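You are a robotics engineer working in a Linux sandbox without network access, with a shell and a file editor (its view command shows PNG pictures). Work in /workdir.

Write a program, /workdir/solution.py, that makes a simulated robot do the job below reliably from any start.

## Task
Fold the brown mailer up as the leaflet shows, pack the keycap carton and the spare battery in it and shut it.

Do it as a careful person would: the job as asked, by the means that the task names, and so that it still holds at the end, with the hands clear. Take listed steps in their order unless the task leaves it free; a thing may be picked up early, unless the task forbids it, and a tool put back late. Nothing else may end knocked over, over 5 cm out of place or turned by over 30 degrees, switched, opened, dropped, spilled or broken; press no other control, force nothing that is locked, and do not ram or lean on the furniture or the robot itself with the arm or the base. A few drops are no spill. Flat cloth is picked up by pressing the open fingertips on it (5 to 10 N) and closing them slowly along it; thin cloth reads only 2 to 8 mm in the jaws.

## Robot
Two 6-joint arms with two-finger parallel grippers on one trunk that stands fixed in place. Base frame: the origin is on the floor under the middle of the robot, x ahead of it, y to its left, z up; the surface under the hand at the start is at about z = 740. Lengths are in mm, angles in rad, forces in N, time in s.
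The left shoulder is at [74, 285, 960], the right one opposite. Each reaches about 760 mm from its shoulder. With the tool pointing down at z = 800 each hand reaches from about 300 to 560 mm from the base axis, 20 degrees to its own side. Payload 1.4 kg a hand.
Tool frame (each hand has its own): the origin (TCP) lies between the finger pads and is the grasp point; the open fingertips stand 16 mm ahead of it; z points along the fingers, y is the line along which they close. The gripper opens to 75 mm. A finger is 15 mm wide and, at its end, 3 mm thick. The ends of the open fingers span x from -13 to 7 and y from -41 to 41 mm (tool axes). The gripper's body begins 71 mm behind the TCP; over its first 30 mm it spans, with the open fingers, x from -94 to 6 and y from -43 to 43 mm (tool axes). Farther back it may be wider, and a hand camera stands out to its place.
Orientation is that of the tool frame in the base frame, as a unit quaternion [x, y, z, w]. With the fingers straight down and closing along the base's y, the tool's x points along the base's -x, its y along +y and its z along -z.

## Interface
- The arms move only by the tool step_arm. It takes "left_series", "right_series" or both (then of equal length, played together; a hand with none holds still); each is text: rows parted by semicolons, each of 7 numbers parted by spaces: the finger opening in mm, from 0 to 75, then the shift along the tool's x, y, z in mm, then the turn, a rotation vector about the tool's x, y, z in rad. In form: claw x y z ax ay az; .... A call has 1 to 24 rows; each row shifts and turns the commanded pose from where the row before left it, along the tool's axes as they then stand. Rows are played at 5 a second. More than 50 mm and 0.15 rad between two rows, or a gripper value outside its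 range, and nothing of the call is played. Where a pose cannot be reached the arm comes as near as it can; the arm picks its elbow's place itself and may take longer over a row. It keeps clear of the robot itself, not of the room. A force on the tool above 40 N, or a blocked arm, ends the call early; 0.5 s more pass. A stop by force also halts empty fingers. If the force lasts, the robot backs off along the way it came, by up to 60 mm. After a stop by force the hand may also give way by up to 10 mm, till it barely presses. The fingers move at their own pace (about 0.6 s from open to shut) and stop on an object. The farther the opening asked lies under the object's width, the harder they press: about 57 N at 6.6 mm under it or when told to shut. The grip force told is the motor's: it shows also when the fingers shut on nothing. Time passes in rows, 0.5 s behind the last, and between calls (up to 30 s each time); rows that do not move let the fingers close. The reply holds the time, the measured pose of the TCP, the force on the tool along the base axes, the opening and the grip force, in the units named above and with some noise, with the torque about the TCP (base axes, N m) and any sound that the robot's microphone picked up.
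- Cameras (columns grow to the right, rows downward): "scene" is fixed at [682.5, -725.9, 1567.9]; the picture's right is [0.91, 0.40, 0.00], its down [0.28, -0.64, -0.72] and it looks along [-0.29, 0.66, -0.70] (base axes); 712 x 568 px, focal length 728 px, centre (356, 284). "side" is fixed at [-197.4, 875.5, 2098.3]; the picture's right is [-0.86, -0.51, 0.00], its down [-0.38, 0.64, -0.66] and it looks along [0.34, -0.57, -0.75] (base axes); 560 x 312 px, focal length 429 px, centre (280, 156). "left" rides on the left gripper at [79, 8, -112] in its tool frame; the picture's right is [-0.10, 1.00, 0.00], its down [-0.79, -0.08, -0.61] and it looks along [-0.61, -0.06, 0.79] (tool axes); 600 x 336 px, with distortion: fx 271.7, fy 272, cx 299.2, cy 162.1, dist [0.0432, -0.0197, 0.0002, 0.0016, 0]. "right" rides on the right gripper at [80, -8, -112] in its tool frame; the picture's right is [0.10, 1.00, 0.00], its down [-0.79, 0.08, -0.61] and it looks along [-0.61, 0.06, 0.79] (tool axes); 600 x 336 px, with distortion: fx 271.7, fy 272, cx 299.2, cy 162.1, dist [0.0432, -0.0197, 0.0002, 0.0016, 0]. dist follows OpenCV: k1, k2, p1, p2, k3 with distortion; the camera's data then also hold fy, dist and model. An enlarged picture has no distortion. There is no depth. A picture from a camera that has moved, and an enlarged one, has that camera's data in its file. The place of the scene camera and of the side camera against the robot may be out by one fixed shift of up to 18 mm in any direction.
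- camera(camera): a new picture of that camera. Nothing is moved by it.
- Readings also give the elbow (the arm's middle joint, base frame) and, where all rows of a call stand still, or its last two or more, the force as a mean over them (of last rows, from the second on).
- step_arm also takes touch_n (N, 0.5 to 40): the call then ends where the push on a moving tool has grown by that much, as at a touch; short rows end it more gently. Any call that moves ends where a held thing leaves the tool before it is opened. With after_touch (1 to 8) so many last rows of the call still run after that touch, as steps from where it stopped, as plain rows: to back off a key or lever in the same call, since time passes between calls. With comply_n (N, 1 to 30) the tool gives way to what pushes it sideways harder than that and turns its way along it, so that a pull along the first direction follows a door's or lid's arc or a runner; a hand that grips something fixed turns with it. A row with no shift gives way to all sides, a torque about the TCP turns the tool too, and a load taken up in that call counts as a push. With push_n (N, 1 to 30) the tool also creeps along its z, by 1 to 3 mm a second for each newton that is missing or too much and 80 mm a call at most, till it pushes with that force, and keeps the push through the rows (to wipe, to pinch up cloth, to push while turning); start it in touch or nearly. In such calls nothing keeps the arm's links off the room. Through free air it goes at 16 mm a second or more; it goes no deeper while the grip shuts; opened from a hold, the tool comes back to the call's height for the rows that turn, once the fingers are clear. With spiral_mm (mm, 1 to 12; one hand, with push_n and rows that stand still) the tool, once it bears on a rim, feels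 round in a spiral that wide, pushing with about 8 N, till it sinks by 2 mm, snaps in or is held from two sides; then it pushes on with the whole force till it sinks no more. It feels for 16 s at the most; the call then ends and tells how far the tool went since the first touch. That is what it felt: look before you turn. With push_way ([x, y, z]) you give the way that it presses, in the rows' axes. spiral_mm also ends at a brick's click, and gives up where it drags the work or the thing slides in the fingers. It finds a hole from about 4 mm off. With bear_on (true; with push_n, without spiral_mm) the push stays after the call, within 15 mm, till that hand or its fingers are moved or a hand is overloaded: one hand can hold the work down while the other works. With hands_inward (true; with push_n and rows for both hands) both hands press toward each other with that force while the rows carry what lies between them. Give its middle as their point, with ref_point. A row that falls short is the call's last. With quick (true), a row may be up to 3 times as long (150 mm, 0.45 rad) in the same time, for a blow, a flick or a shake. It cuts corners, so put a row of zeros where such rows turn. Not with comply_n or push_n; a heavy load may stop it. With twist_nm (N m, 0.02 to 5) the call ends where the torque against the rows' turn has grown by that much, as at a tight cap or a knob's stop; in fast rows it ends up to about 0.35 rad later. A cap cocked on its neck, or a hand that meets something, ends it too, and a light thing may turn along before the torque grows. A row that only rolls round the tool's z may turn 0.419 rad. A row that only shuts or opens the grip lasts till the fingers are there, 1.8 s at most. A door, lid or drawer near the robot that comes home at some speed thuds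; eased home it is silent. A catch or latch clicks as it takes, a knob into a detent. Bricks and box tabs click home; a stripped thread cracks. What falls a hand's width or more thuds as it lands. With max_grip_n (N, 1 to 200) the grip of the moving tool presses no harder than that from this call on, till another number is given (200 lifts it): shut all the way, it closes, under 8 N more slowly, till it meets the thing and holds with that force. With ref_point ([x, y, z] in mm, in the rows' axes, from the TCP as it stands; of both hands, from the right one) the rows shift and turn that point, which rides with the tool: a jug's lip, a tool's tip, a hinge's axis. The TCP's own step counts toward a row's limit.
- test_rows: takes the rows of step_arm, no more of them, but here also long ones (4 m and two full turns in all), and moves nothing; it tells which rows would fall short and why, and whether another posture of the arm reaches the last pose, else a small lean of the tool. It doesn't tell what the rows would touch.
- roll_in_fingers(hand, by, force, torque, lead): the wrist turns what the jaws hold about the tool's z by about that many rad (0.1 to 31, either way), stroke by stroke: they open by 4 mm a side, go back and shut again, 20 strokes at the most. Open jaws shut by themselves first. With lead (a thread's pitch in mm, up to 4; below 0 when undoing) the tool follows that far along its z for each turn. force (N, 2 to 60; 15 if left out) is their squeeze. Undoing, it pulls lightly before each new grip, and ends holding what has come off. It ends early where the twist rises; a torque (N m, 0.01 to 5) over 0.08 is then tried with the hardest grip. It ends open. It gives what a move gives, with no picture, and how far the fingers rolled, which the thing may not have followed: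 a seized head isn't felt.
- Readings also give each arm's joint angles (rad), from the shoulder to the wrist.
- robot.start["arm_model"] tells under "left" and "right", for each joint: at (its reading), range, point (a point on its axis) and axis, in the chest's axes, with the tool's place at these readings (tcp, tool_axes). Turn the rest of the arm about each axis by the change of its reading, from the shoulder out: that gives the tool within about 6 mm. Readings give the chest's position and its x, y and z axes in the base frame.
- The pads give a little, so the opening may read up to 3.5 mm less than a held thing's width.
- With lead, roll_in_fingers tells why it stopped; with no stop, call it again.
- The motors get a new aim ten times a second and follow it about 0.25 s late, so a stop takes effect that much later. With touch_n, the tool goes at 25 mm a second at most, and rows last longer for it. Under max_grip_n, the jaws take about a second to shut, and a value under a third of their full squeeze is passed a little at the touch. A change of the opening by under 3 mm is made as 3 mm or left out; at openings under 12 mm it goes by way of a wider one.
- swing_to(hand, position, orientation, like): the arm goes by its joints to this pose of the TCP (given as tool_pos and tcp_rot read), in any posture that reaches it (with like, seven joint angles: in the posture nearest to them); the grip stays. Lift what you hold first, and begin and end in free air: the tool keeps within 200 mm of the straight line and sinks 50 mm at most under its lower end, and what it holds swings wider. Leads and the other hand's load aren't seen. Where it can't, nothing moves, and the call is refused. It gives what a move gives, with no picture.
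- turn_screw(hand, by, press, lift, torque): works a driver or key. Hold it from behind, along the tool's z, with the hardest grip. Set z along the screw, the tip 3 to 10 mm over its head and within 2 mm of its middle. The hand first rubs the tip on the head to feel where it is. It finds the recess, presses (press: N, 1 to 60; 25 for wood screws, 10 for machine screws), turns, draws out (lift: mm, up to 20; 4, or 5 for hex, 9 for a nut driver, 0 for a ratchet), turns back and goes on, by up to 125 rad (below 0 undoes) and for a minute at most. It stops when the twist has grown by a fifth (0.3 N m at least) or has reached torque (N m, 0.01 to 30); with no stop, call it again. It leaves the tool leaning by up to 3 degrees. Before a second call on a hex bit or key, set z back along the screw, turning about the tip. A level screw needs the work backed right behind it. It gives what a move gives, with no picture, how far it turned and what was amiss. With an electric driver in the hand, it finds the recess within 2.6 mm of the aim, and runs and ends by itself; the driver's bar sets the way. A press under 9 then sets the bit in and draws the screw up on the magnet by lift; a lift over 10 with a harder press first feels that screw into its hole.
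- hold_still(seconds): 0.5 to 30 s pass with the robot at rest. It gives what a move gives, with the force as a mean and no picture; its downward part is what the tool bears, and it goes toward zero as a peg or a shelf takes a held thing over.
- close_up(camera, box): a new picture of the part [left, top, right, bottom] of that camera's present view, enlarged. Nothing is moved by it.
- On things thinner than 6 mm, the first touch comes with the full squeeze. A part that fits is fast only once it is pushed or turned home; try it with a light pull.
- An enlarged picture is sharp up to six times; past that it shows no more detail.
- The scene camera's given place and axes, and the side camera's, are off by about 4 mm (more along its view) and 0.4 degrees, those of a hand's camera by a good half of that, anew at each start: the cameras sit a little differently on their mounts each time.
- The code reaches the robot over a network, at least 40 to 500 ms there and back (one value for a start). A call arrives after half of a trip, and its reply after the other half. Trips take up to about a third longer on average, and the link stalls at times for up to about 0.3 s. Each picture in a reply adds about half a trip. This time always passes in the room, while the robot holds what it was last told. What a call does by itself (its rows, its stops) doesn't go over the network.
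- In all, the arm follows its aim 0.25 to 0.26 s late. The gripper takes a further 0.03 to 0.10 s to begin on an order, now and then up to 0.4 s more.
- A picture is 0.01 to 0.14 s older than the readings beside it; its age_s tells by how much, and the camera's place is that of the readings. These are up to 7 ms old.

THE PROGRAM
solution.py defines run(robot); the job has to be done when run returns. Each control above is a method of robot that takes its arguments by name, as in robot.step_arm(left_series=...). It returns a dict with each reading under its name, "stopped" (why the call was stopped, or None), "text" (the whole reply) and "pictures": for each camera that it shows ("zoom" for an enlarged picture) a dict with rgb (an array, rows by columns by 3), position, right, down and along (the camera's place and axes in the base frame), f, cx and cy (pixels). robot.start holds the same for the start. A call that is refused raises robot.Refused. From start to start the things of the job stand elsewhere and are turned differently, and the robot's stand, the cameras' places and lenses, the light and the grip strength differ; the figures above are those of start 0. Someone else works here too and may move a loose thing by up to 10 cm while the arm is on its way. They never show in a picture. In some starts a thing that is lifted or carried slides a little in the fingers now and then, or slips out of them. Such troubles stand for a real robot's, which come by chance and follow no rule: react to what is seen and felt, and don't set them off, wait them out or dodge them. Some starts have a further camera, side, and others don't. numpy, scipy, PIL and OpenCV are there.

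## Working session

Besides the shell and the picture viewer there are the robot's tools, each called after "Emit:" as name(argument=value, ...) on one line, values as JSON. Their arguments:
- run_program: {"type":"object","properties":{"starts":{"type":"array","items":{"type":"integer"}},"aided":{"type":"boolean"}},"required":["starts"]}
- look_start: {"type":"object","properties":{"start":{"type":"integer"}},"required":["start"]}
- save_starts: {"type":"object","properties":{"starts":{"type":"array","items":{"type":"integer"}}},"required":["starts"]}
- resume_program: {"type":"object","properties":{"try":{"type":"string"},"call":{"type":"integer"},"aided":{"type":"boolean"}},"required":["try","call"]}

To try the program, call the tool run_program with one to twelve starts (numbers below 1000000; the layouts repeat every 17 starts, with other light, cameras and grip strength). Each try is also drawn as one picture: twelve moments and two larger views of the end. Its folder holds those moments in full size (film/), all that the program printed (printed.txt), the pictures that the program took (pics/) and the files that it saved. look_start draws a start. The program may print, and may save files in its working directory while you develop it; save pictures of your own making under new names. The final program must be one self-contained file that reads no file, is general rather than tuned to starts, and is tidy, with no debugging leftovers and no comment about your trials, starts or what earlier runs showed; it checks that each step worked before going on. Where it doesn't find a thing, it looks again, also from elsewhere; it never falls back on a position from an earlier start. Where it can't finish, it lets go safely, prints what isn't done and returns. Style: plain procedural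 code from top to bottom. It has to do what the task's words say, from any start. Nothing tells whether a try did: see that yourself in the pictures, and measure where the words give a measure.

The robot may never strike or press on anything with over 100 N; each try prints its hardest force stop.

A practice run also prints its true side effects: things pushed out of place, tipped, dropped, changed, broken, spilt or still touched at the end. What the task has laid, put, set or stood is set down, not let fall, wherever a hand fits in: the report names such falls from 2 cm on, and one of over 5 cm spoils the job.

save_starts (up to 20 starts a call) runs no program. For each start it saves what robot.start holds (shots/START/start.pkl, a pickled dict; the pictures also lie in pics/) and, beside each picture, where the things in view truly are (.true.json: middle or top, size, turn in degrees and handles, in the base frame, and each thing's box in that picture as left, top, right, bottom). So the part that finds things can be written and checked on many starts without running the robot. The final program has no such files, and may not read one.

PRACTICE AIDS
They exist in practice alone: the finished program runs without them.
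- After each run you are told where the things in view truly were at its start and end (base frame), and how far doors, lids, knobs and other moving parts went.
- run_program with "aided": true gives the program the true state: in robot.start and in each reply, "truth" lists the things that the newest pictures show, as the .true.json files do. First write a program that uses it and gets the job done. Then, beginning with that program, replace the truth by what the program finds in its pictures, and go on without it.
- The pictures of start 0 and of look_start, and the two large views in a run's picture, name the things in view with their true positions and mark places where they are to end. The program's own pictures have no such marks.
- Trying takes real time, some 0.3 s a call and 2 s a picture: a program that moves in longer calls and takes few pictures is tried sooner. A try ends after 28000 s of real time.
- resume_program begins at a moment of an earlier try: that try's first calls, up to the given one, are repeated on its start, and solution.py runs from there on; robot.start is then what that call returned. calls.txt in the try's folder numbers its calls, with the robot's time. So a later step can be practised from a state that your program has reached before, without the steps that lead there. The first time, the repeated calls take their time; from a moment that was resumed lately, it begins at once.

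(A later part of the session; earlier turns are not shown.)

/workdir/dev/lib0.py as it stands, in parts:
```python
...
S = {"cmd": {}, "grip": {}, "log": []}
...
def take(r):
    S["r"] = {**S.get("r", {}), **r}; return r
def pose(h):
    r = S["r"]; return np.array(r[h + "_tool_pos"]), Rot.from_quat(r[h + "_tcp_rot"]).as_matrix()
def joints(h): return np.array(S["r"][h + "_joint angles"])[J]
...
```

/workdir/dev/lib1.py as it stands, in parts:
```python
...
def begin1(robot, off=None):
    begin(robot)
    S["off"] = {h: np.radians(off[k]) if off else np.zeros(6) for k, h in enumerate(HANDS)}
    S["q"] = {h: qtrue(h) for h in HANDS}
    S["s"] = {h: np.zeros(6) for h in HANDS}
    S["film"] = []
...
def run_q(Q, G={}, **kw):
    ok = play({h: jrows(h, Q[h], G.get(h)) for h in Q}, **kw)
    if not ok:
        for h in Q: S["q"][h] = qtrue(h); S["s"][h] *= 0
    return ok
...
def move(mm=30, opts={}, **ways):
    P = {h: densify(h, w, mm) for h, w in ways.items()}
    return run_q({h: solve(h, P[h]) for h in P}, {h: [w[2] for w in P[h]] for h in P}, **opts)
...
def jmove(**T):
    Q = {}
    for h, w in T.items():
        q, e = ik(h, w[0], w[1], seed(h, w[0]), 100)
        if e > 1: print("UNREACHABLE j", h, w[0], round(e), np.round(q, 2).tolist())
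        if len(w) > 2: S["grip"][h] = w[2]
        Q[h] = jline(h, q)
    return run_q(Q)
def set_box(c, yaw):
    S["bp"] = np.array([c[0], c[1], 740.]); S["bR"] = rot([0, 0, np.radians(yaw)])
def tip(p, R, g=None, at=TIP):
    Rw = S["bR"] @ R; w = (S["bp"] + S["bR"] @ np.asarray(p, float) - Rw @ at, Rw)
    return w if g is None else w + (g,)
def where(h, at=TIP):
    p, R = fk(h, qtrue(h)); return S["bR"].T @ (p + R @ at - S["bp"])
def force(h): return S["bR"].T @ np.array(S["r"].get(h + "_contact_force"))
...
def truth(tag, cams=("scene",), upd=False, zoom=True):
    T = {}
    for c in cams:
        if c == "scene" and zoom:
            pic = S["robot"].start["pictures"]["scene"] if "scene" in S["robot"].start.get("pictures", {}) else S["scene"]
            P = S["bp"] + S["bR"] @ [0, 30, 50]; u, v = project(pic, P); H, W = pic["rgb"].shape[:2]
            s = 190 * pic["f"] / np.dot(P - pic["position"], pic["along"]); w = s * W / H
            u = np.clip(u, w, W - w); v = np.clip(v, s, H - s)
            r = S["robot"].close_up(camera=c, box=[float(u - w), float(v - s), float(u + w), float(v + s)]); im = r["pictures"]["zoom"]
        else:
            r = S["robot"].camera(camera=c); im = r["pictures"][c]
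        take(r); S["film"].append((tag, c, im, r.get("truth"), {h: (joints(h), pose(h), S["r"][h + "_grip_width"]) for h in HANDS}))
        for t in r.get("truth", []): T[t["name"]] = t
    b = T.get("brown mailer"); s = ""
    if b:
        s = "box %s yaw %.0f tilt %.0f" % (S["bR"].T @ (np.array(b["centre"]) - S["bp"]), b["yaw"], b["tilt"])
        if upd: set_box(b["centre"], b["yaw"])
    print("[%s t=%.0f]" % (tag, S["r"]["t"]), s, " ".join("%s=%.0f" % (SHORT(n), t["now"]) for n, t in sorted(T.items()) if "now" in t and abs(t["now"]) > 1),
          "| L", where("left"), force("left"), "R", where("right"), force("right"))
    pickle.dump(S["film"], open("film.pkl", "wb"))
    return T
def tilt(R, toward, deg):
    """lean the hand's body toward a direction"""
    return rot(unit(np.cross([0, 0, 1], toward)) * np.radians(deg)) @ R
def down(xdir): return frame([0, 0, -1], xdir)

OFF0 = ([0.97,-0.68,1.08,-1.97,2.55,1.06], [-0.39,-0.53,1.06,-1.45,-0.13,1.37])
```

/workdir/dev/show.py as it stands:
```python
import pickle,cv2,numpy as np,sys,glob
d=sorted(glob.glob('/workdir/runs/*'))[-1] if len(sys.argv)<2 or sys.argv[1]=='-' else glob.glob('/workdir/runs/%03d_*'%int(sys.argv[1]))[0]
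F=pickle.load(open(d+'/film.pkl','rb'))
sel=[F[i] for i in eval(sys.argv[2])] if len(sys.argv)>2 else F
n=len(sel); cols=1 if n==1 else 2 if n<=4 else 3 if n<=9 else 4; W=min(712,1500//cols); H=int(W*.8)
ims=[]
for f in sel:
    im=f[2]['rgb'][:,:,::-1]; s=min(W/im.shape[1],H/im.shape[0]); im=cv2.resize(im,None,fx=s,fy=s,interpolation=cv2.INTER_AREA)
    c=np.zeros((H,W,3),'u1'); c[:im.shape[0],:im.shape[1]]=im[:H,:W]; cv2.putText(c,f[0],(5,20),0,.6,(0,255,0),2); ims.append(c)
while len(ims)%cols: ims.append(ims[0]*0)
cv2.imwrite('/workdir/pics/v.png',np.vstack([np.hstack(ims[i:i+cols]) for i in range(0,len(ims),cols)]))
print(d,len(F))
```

Emit:
run_program(starts=[0], aided=true)

```text
start 0: the program ran to its end; ended at 123 s after 56 calls; force stops 0; side effects: spares box is still touched; picture: runs/010_start0/film.png
truly, at the start (base frame, mm): brown mailer middle [357.0, -96.0, 741.0], turned -88.0 degrees; keycap carton middle [335.0, -398.0, 748.0], turned -5.0 degrees; brown mailer inside top [361.0, -96.0, 743.0], turned -88.0 degrees; spare battery middle [322.0, 237.0, 749.0], turned -27.0 degrees; brown mailer left front ear middle [271.0, 10.0, 741.0], turned to -0.0 degrees (shut 90.0, open 0.0); brown mailer left outer wall middle [354.0, 23.0, 741.0], turned to -0.0 degrees (shut 90.0, open 0.0); brown mailer left wall top middle [353.0, 56.0, 741.0], turned to 0.0 degrees (shut 90.0, open 0.0); brown mailer left inner wall middle [352.0, 90.0, 741.0], turned to 0.0 degrees (shut 90.0, open 0.0); brown mailer front wall middle [273.0, -99.0, 741.0], turned to 0.0 degrees (shut 90.0, open 0.0); brown mailer left back ear middle [437.0, 15.0, 741.0], turned to 0.0 degrees (shut 90.0, open 0.0); brown mailer back wall middle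 [442.0, -94.0, 741.0], turned to -0.0 degrees (shut 90.0, open 0.0); brown mailer right front ear middle [277.0, -207.0, 741.0], turned to -0.0 degrees (shut 90.0, open 0.0); brown mailer left lid wing middle [522.0, 8.0, 741.0], turned to 0.0 degrees (shut 90.0, open 0.0); brown mailer right outer wall middle [360.0, -215.0, 741.0], turned to -0.0 degrees (shut 90.0, open 0.0); brown mailer lid middle [524.0, -92.0, 741.0], turned to -0.0 degrees (shut 90.0, open 0.0); brown mailer right back ear middle [443.0, -203.0, 741.0], turned to 0.0 degrees (shut 90.0, open 0.0)
truly, at the end (base frame, mm): brown mailer middle [359.0, -103.0, 741.0], turned -88.0 degrees; keycap carton middle [335.0, -398.0, 748.0], turned -5.0 degrees; brown mailer inside top [363.0, -103.0, 743.0], turned -88.0 degrees; spare battery middle [322.0, 237.0, 749.0], turned -27.0 degrees; brown mailer left outer wall middle [356.0, 16.0, 742.0], turned to 0.0 degrees (shut 90.0, open 0.0); brown mailer right inner wall middle [364.0, -289.0, 742.0], turned to 0.2 degrees (shut 90.0, open 0.0); brown mailer left back ear middle [439.0, 8.0, 742.0], turned to 0.0 degrees (shut 90.0, open 0.0); brown mailer left wall top middle [355.0, 49.0, 742.0], turned to -0.0 degrees (shut 90.0, open 0.0); brown mailer right wall top middle [363.0, -256.0, 742.0], turned to 0.1 degrees (shut 90.0, open 0.0); brown mailer back wall middle [444.0, -101.0, 741.0], turned to 0.0 degrees (shut 90.0, open 0.0); brown mailer left front ear middle [273.0, 3.0, 742.0], turned to 0.0 degrees (shut 90.0, open 0.0); brown mailer front wall middle [275.0, -106.0, 742.0], turned to 0.0 degrees (shut 90.0, open 0.0); brown mailer right outer wall middle [362.0, -222.0, 741.0], turned to -0.0 degrees (shut 90.0, open 0.0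); brown mailer left inner wall middle [354.0, 83.0, 742.0], turned to -0.0 degrees (shut 90.0, open 0.0); brown mailer right front ear middle [279.0, -214.0, 742.0], turned to -0.0 degrees (shut 90.0, open 0.0); brown mailer left lid wing middle [524.0, 1.0, 742.0], turned to 0.0 degrees (shut 90.0, open 0.0)
truly, parts that move: brown mailer left front ear turns from 90 (shut) to 0 (open) degrees: -0 at the start, -0 to -0 on the way, 0 at the end; brown mailer left outer wall turns from 90 (shut) to 0 (open) degrees: -0 at the start, -0 to -0 on the way, 0 at the end; brown mailer left wall top turns from 90 (shut) to 0 (open) degrees: 0 at the start, 0 to 0 on the way, -0 at the end; brown mailer left inner wall turns from 90 (shut) to 0 (open) degrees: 0 at the start, 0 to 0 on the way, -0 at the end; brown mailer front wall turns from 90 (shut) to 0 (open) degrees: 0 at the start, 0 to 0.1 on the way, 0 at the end; brown mailer left back ear turns from 90 (shut) to 0 (open) degrees: 0 at the start, 0 to 0 on the way, 0 at the end; brown mailer back wall turns from 90 (shut) to 0 (open) degrees: -0 at the start, -0 to -0 on the way, 0 at the end; brown mailer right front ear turns from 90 (shut) to 0 (open) degrees: -0 at the start, -0 to 8.3 on the way, -0 at the end
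[ 4.7 -1.  -2.4]
rise 45 [44.1  0.5 27.4] [ 5.4 -0.4 -1.1]
rise 60 [19.8 -2.4 35.5] [ 0.3  0.1 -0.9]
[backear t=20] box [ 2.5 -0.6  1. ] yaw -88 tilt 0 RBE=16 | L [-46.7   9.5   3.6] [-5.7 -2.6 13.3] R [104.8  77.6  35.5] [ 0.3  0.1 -0.9]
[released t=24] box [ 3.5 -0.6  1. ] yaw -88 tilt 0 RBE=16 | L [-46.4   9.5   3.6] [-5.8 -3.2 13.4] R [156.6  78.9  26.2] [-0.7 -1.1  1.7]
[at 90 t=27] box [ 3.5 -0.6  1. ] yaw -88 tilt 0 RBE=83 | L [-46.3   9.6   3.6] [-5.6 -2.8 12.3] R [97.7 77.2 40.1] [ 2.5 -3.   0.6]
[released t=30] box [ 3.5 -0.6  1. ] yaw -88 tilt 0 RBE=33 | L [-46.1   9.5   3.8] [-6.5 -3.8 12.9] R [156.4  77.3   8.1] [ 0.   4.4 -1. ]
[at 120 t=34] box [3.5 0.4 1. ] yaw -88 tilt 0 RBE=114 | L [-46.    9.5   3.8] [-4.6 -1.3 12.1] R [73.3 78.  37.4] [ 2.2 -5.  -0.1]
[released t=38] box [3.5 0.4 1. ] yaw -88 tilt 0 RBE=58 | L [-45.8   9.5   3.8] [-5.6 -3.5 13. ] R [156.5  78.    8.8] [ 0.2  3.2 -1.9]
[at 150 t=43] box [3.5 0.4 1. ] yaw -88 tilt 0 RBE=144 | L [-45.6   9.6   3.7] [-5.1 -2.  12.9] R [55.2 78.4 26.5] [ 3.3 -3.9  1.1]
[released t=47] box [4.5 0.4 1. ] yaw -88 tilt 0 RBE=75 | L [-45.6   9.5   3.9] [-5.8 -2.6 13.5] R [155.6  78.3   8.5] [ 0.1  0.9 -1.1]
push [54.3 -2.  -1.3] [9.1 1.6 4.5]
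rise 15 [53.4 -2.5  6.5] [ 6.1 -1.1 -2.8]
rise 30 [33.6  0.7 19.1] [ 1.4 -0.6 -2.2]
rise 45 [28.5  0.  27.4] [ 0.5 -0.4 -2.4]
rise 60 [21.3 -0.1 33.1] [ 0.7 -1.4 -1.3]
[frontear t=62] box [4.5 0.4 1. ] yaw -88 tilt 0  | L [-45.1   9.7   3.9] [-5.1 -2.3 12.5] R [106.3 -80.1  33.1] [ 0.7 -1.4 -1.3]
[released t=65] box [4.5 0.4 1. ] yaw -88 tilt 0  | L [-45.    9.7   3.9] [-5.6 -2.  12.8] R [155.  -84.5  25.3] [-1.4 -1.6  1.3]
[at 90 t=69] box [4.5 0.4 1. ] yaw -88 tilt 0  | L [-44.9   9.9   3.8] [-4.4 -2.4 14.2] R [ 90.2 -79.5  41.7] [ 1.6 -1.  -2.8]
[released t=72] box [4.5 0.4 1. ] yaw -88 tilt 0  | L [-44.8   9.9   3.8] [-5.4 -2.2 12.7] R [156.7 -80.7  10.7] [-1.2 -2.6  1. ]
push [64.1 -1.  -1.1] [6.4 2.1 1.7]
rise 15 [63.2 -1.1  9.4] [ 5.9 -1.5 -1.5]
rise 30 [41.9 -0.  23.9] [ 0.8  1.  -1.8]
rise 45 [33.9 -1.3 34.1] [ 0.4  1.5 -1.1]
rise 60 [23.3 -5.6 40.4] [ 1.3  0.7 -1.2]
[inner t=88] box [5.5 0.4 1. ] yaw -88 tilt 0 RBE=75 | L [-44.4   9.9   3.8] [-4.9 -1.5 14.7] R [179.3  -5.6  40.4] [ 1.3  0.7 -1.2]
[released t=92] box [5.5 0.4 1. ] yaw -88 tilt 0  | L [-44.3  10.    3.8] [-5.5 -1.5 13.1] R [236.6  -1.4  30. ] [-1.5 -1.4  1.4]
[end t=123] box [5.5 0.4 1. ] yaw -88 tilt 0  | L [-43.5  10.2   3.7] [-3.4 -1.  12.5] R [238.1  -0.3  29.5] [-1.2 -2.1  0.6]
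```

```bash
cd /workdir; head -12 $(ls -d runs/* | tail -1)/printed.txt; python3 dev/show.py -
```

```text
push [52.5 -0.  -0.8] [ 5.4 -4.9  1.2]
rise 15 [52.   0.1  7.6] [ 3.9 -0.2 -2.3]
rise 30 [49.5  0.2 16.1] [ 4.7 -1.  -2.4]
rise 45 [44.1  0.5 27.4] [ 5.4 -0.4 -1.1]
rise 60 [19.8 -2.4 35.5] [ 0.3  0.1 -0.9]
[backear t=20] box [ 2.5 -0.6  1. ] yaw -88 tilt 0 RBE=16 | L [-46.7   9.5   3.6] [-5.7 -2.6 13.3] R [104.8  77.6  35.5] [ 0.3  0.1 -0.9]
[released t=24] box [ 3.5 -0.6  1. ] yaw -88 tilt 0 RBE=16 | L [-46.4   9.5   3.6] [-5.8 -3.2 13.4] R [156.6  78.9  26.2] [-0.7 -1.1  1.7]
[at 90 t=27] box [ 3.5 -0.6  1. ] yaw -88 tilt 0 RBE=83 | L [-46.3   9.6   3.6] [-5.6 -2.8 12.3] R [97.7 77.2 40.1] [ 2.5 -3.   0.6]
[released t=30] box [ 3.5 -0.6  1. ] yaw -88 tilt 0 RBE=33 | L [-46.1   9.5   3.8] [-6.5 -3.8 12.9] R [156.4  77.3   8.1] [ 0.   4.4 -1. ]
[at 120 t=34] box [3.5 0.4 1. ] yaw -88 tilt 0 RBE=114 | L [-46.    9.5   3.8] [-4.6 -1.3 12.1] R [73.3 78.  37.4] [ 2.2 -5.  -0.1]
[released t=38] box [3.5 0.4 1. ] yaw -88 tilt 0 RBE=58 | L [-45.8   9.5   3.8] [-5.6 -3.5 13. ] R [156.5  78.    8.8] [ 0.2  3.2 -1.9]
[at 150 t=43] box [3.5 0.4 1. ] yaw -88 tilt 0 RBE=144 | L [-45.6   9.6   3.7] [-5.1 -2.  12.9] R [55.2 78.4 26.5] [ 3.3 -3.9  1.1]
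/workdir/runs/010_start0 15
```

View /workdir/pics/v.png

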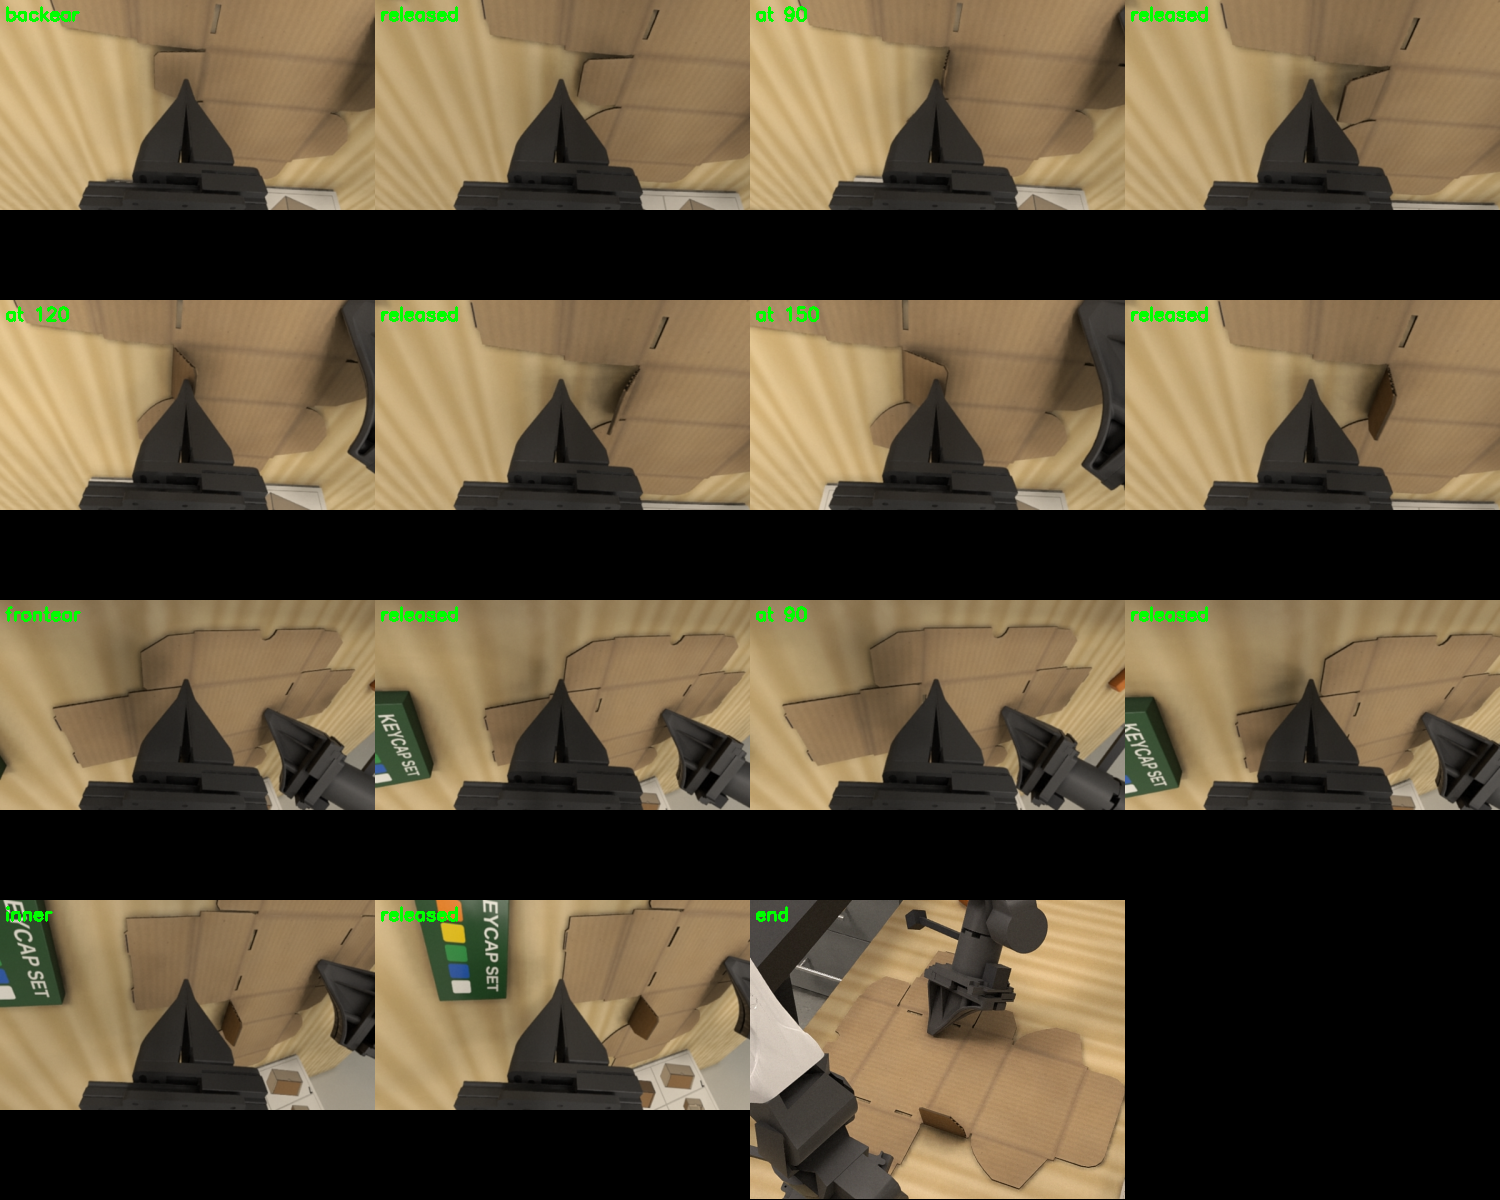

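```bash
cd /workdir; python3 - <<'E'
s=open('dev/lib1.py').read()
s=s.replace('''    if not ok:
        for h in Q''','''    for h in Q: S["log"].append((h, ok, S["cmd"][h], pose(h), joints(h), S["r"][h + "_contact_force"], S["r"][h + "_wrist_torque"]))
    if not ok:
        for h in Q''')
s=s.replace('''pickle.dump(S["film"], open("film.pkl", "wb"))''','''pickle.dump(S["film"], open("film.pkl", "wb")); pickle.dump(S["log"], open("log.pkl", "wb"))''')
open('dev/lib1.py','w').write(s)
E
cat > dev/e6.py <<'E'
def run(robot):
    begin1(robot, OFF0); set_box([358.5, -97.5], -88.6)
    RL = tilt(down([-.5, -1, 0]), [-1, .3, 0], 30)
    jmove(left=tip([-55, 30, 60], RL, 0))
    move(left=[tip([-55, 30, 20], RL)]); move(left=[tip([-55, 30, 3], RL)], mm=8); move(left=[tip([-68, 26, -22], RL)], mm=8)
    for name, H, L, u, RR in (("backear", [85, 80], 50, [1, 0], down([0, -1, 0])), ("front", [55, -54], 61, [0, -1], down([1, 0, 0])), ("inner", [156, 0], 59.5, [1, 0], down([0, -1, 0]))):
        H = np.array([*H, 0.])
        T = lambda d: tip(H + [d[0] * u[0], d[0] * u[1], d[2]], RR, 0)
        A = lambda a, r, n=0: T([r * np.cos(np.radians(a)) + n * np.sin(np.radians(a)), 0, r * np.sin(np.radians(a)) - n * np.cos(np.radians(a))])
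        def fold(top, hold=0):
            move(right=[T([L + 15, 0, 3]), T([L - 8, 0, 3])] + [A(a, L - 10, 4) for a in range(20, top + 1, 10)], mm=12)
            if hold: take(robot.hold_still(seconds=hold))
            truth("at %d hold %d" % (top, hold), ("right",))
            move(right=[A(a, L - 10, 5) for a in range(top, 19, -20)] + [T([L + 15, 0, 10])], mm=20)
            truth("released", ("right",))
        jmove(right=T([L + 10, 0, 70]))
        move(right=[T([L + 10, 0, 12])]); move(right=[T([L + 10, 0, -2])], mm=4)
        move(right=[T([L - 14, 0, -2])], mm=4); print("push", where("right") - H, force("right"))
        move(right=[A(a, L - 13) for a in (12, 26, 40, 55, 70)], mm=20)
        truth(name, ("right",))
        move(right=[A(55, L + 12), A(20, L + 15)], mm=10)
        truth("released", ("right",))
        if name == "backear":
            fold(90); fold(90); fold(90, 20); fold(170)
            move(right=[T([L + 15, 0, 70]), T([-25, 0, 70]), T([-25, 0, 40])])
            for a in (60, 30):
                move(right=[A(a, L - 10, -4)], mm=10); truth("reverse %d" % a, ("right",))
                move(right=[A(110, L - 10)], mm=10); truth("released", ("right",))
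        if name == "front":
            fold(90); fold(130); fold(170)
        move(right=[tip(where("right") + [0, 0, 80], RR)])
    truth("end")
E
cat dev/lib0.py dev/lib1.py dev/e6.py > solution.py
cat > dev/p.sh <<'E'
cd /workdir; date; d=$(ls -d runs/* | tail -1); n=$(wc -c < $d/printed.txt); if [ $n -gt 2900 ]; then head -c $((n-2800)) $d/printed.txt; fi; echo; python3 dev/show.py - $1
E
```

```text
(no output)
```

Emit:
run_program(starts=[0], aided=true)

```text
start 0: the program ran to its end; ended at 118 s after 70 calls; force stops 0; side effects: spares box is still touched; picture: runs/011_start0/film.png
truly, at the start (base frame, mm): brown mailer middle [357.0, -96.0, 741.0], turned -88.0 degrees; keycap carton middle [335.0, -398.0, 748.0], turned -5.0 degrees; brown mailer inside top [361.0, -96.0, 743.0], turned -88.0 degrees; spare battery middle [322.0, 237.0, 749.0], turned -27.0 degrees; brown mailer left front ear middle [271.0, 10.0, 741.0], turned to -0.0 degrees (shut 90.0, open 0.0); brown mailer left outer wall middle [354.0, 23.0, 741.0], turned to -0.0 degrees (shut 90.0, open 0.0); brown mailer left wall top middle [353.0, 56.0, 741.0], turned to 0.0 degrees (shut 90.0, open 0.0); brown mailer left inner wall middle [352.0, 90.0, 741.0], turned to 0.0 degrees (shut 90.0, open 0.0); brown mailer front wall middle [273.0, -99.0, 741.0], turned to 0.0 degrees (shut 90.0, open 0.0); brown mailer left back ear middle [437.0, 15.0, 741.0], turned to 0.0 degrees (shut 90.0, open 0.0); brown mailer back wall middle [442.0, -94.0, 741.0], turned to -0.0 degrees (shut 90.0, open 0.0); brown mailer right front ear middle [277.0, -207.0, 741.0], turned to -0.0 degrees (shut 90.0, open 0.0); brown mailer left lid wing middle [522.0, 8.0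, 741.0], turned to 0.0 degrees (shut 90.0, open 0.0); brown mailer right outer wall middle [360.0, -215.0, 741.0], turned to -0.0 degrees (shut 90.0, open 0.0); brown mailer lid middle [524.0, -92.0, 741.0], turned to -0.0 degrees (shut 90.0, open 0.0); brown mailer right back ear middle [443.0, -203.0, 741.0], turned to 0.0 degrees (shut 90.0, open 0.0)
truly, at the end (base frame, mm): brown mailer middle [359.0, -97.0, 741.0], turned -87.0 degrees; keycap carton middle [335.0, -398.0, 748.0], turned -5.0 degrees; brown mailer inside top [363.0, -97.0, 743.0], turned -87.0 degrees; spare battery middle [322.0, 237.0, 749.0], turned -27.0 degrees; brown mailer left outer wall middle [353.0, 21.0, 742.0], turned to 0.0 degrees (shut 90.0, open 0.0); brown mailer left back ear middle [436.0, 15.0, 742.0], turned to 0.0 degrees (shut 90.0, open 0.0); brown mailer back wall middle [444.0, -93.0, 741.0], turned to 0.0 degrees (shut 90.0, open 0.0); brown mailer left wall top middle [351.0, 55.0, 742.0], turned to -0.0 degrees (shut 90.0, open 0.0); brown mailer left front ear middle [270.0, 7.0, 742.0], turned to 0.0 degrees (shut 90.0, open 0.0); brown mailer right inner wall middle [369.0, -283.0, 746.0], turned to 3.1 degrees (shut 90.0, open 0.0); brown mailer left inner wall middle [349.0, 88.0, 742.0], turned to -0.0 degrees (shut 90.0, open 0.0); brown mailer front wall middle [275.0, -102.0, 742.0], turned to 1.2 degrees (shut 90.0, open 0.0); brown mailer right wall top middle [367.0, -250.0, 742.0], turned to 4.0 degrees (shut 90.0, open 0.0); brown mailer left lid wing middle [521.0, 10.0, 742.0], turned to 0.0 degrees (shut 90.0, open 0.0); brown mailer lid middle [526.0, -89.0, 742.0], turned to -0.0 degrees (shut 90.0, open 0.0); brown mailer right outer wall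 middle [365.0, -216.0, 742.0], turned to 0.0 degrees (shut 90.0, open 0.0)
truly, parts that move: brown mailer left front ear turns from 90 (shut) to 0 (open) degrees: -0 at the start, -0 to -0 on the way, 0 at the end; brown mailer left outer wall turns from 90 (shut) to 0 (open) degrees: -0 at the start, -0 to -0 on the way, 0 at the end; brown mailer left wall top turns from 90 (shut) to 0 (open) degrees: 0 at the start, 0 to 0 on the way, -0 at the end; brown mailer left inner wall turns from 90 (shut) to 0 (open) degrees: 0 at the start, 0 to 0 on the way, -0 at the end; brown mailer front wall turns from 90 (shut) to 0 (open) degrees: 0 at the start, 0 to 1.3 on the way, 1.2 at the end; brown mailer left back ear turns from 90 (shut) to 0 (open) degrees: 0 at the start, 0 to 0 on the way, 0 at the end; brown mailer back wall turns from 90 (shut) to 0 (open) degrees: -0 at the start, -0 to -0 on the way, 0 at the end; brown mailer right front ear turns from 90 (shut) to 0 (open) degrees: -0 at the start, -0 to -0 on the way, -0 at the end
0 hold 0 t=58] box [-1.5 -1.5  1. ] yaw -88 tilt 0 RBE=162 | L [-55.4  27.7   3.1] [-0.7  1.8  9.4] R [45.9 79.1 15. ] [ 1.5 -4.2  2.2]
[released t=61] box [-1.5 -1.5  1. ] yaw -88 tilt 0 RBE=84 | L [-55.3  27.6   3.1] [-0.3  1.1  8.9] R [149.8  79.5  13.3] [-1.4  2.8  0.9]
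[reverse 60 t=65] box [-1.5 -1.5  1. ] yaw -88 tilt 0 RBE=63 | L [-55.3  27.6   3.1] [-1.4  2.1  9.1] R [99.4 78.3 36.2] [-1.7  3.  -0.7]
[released t=67] box [-1.5 -1.5  1. ] yaw -88 tilt 0 RBE=65 | L [-55.3  27.7   3.1] [-0.2  1.4  8.5] R [68.9 77.6 38.1] [ 0.3 -3.1 -0.7]
[reverse 30 t=68] box [-1.5 -1.5  1. ] yaw -88 tilt 0 RBE=33 | L [-55.3  27.6   3.1] [-1.8  1.2  8.1] R [115.3  79.   23.3] [-1.   4.4 -1.4]
[released t=70] box [-1.5 -1.5  1. ] yaw -88 tilt 0 RBE=63 | L [-55.3  27.6   3.1] [-0.5  1.6  8.8] R [69.2 79.3 37.7] [ 1.2 -4.9  0.3]
push [  2.  -66.   -0.3] [ 0.5 -4.1  3. ]
[front t=81] box [-0.5 -0.5  1. ] yaw -88 tilt 0 FW=1 | L [-55.1  27.9   3. ] [-0.4  0.9  8.5] R [ 53.4 -72.   46. ] [ 1.5 -2.9  0.3]
[released t=84] box [-0.5 -0.5  1. ] yaw -88 tilt 0 FW=1 | L [-55.1  27.9   3.1] [0.1 1.3 8.4] R [  54.9 -129.2   25.4] [0.1 2.1 1.4]
[at 90 hold 0 t=87] box [-0.5 -0.5  1. ] yaw -87 tilt 0 FW=1 | L [-54.9  28.1   3.1] [-1.   1.3  7.6] R [ 53.7 -60.8  51.9] [ 2.1 -4.1  0.9]
[released t=89] box [-0.5 -0.5  1. ] yaw -87 tilt 0 FW=1 RBE=63 | L [-54.9  28.1   3. ] [-0.2  2.4  7.6] R [  53.2 -133.5    9.4] [-0.4  1.3 -1. ]
[at 130 hold 0 t=93] box [-0.5  0.5  1. ] yaw -87 tilt 0 FW=1 RBE=63 | L [-54.8  28.1   3. ] [0.  0.5 8.9] R [ 52.9 -25.   41.5] [ 2.2 -4.6  1.1]
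[released t=95] box [-0.5  0.5  1. ] yaw -87 tilt 0 FW=1 RBE=63 | L [-54.8  28.1   3. ] [-1.   1.5  7.9] R [  52.9 -133.5   11.5] [-2.4  3.6 -0.9]
[at 170 hold 0 t=100] box [-0.5  0.5  1. ] yaw -87 tilt 0 FW=1 RBE=63 | L [-54.8  28.2   3. ] [-0.6  1.   8.2] R [52.3 -5.1 13.2] [ 2.1 -4.4  1. ]
[released t=103] box [-0.5  0.5  1. ] yaw -87 tilt 0 FW=1 RBE=63 | L [-54.7  28.1   3.2] [-0.9  1.6  8.3] R [  54.9 -132.9   11.2] [-1.4  2.8 -1.4]
push [60.3 -1.8 -1. ] [ 5.4  1.7 -0.9]
[inner t=114] box [-0.5  0.5  1. ] yaw -87 tilt 0 FW=1 RBE=63 RIW=3 RWT=4 | L [-54.7  28.1   3.1] [-0.5  1.4  8. ] R [172.   -1.4  45. ] [-0.1 -2.1 -1. ]
[released t=116] box [-0.5  0.5  1. ] yaw -87 tilt 0 FW=1 RIW=3 RWT=4 | L [-54.7  28.1   3.1] [-1.9  1.1  9. ] R [225.   -2.   25.6] [-0.5  2.4  0. ]
[end t=118] box [-0.5  0.5  1. ] yaw -87 tilt 0 FW=1 RIW=3 RWT=4 | L [-54.7  28.1   3.1] [-0.9  1.2  9.5] R [223.1  -3.1 106.8] [-0.4 -1.6 -3.2]
```

```bash
sh /workdir/dev/p.sh
```

```text
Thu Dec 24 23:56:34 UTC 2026
push [48.5 -0.5 -0.2] [ 3.9 -4.4  2.3]
[backear t=15] box [-1.5 -1.5  1. ] yaw -88 tilt 0 RBE=9 | L [-55.4  27.7   3. ] [1.1 3.4 8. ] R [96.5 78.3 32.5] [ 0.6 -0.7 -1.4]
[released t=18] box [-1.5 -1.5  1. ] yaw -88 tilt 0 RBE=9 | L [-55.4  27.7   3. ] [0.2 3.  7.8] R [145.9  78.9  21.8] [-0.2 -1.   2. ]
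[at 90 hold 0 t=21] box [-1.5 -1.5  1. ] yaw -88 tilt 0 RBE=77 | L [-55.4  27.7   3. ] [0.6 2.2 8.6] R [97.  78.8 45.3] [ 2.8 -6.1  2.3]
[released t=23] box [-1.5 -1.5  1. ] yaw -88 tilt 0 RBE=35 | L [-55.4  27.7   3. ] [-0.4  3.6  8.6] R [149.9  79.2  10.4] [-0.9  1.   1.3]
[at 90 hold 0 t=26] box [-1.5 -1.5  1. ] yaw -88 tilt 0 RBE=86 | L [-55.4  27.7   3. ] [0.2 3.7 8.4] R [91.4 78.  37.9] [ 1.9 -3.3  0.4]
[released t=28] box [-1.5 -1.5  1. ] yaw -88 tilt 0 RBE=42 | L [-55.4  27.7   3.1] [-0.7  2.   8.5] R [149.6  81.8  12.4] [-1
/workdir/runs/011_start0 25
```

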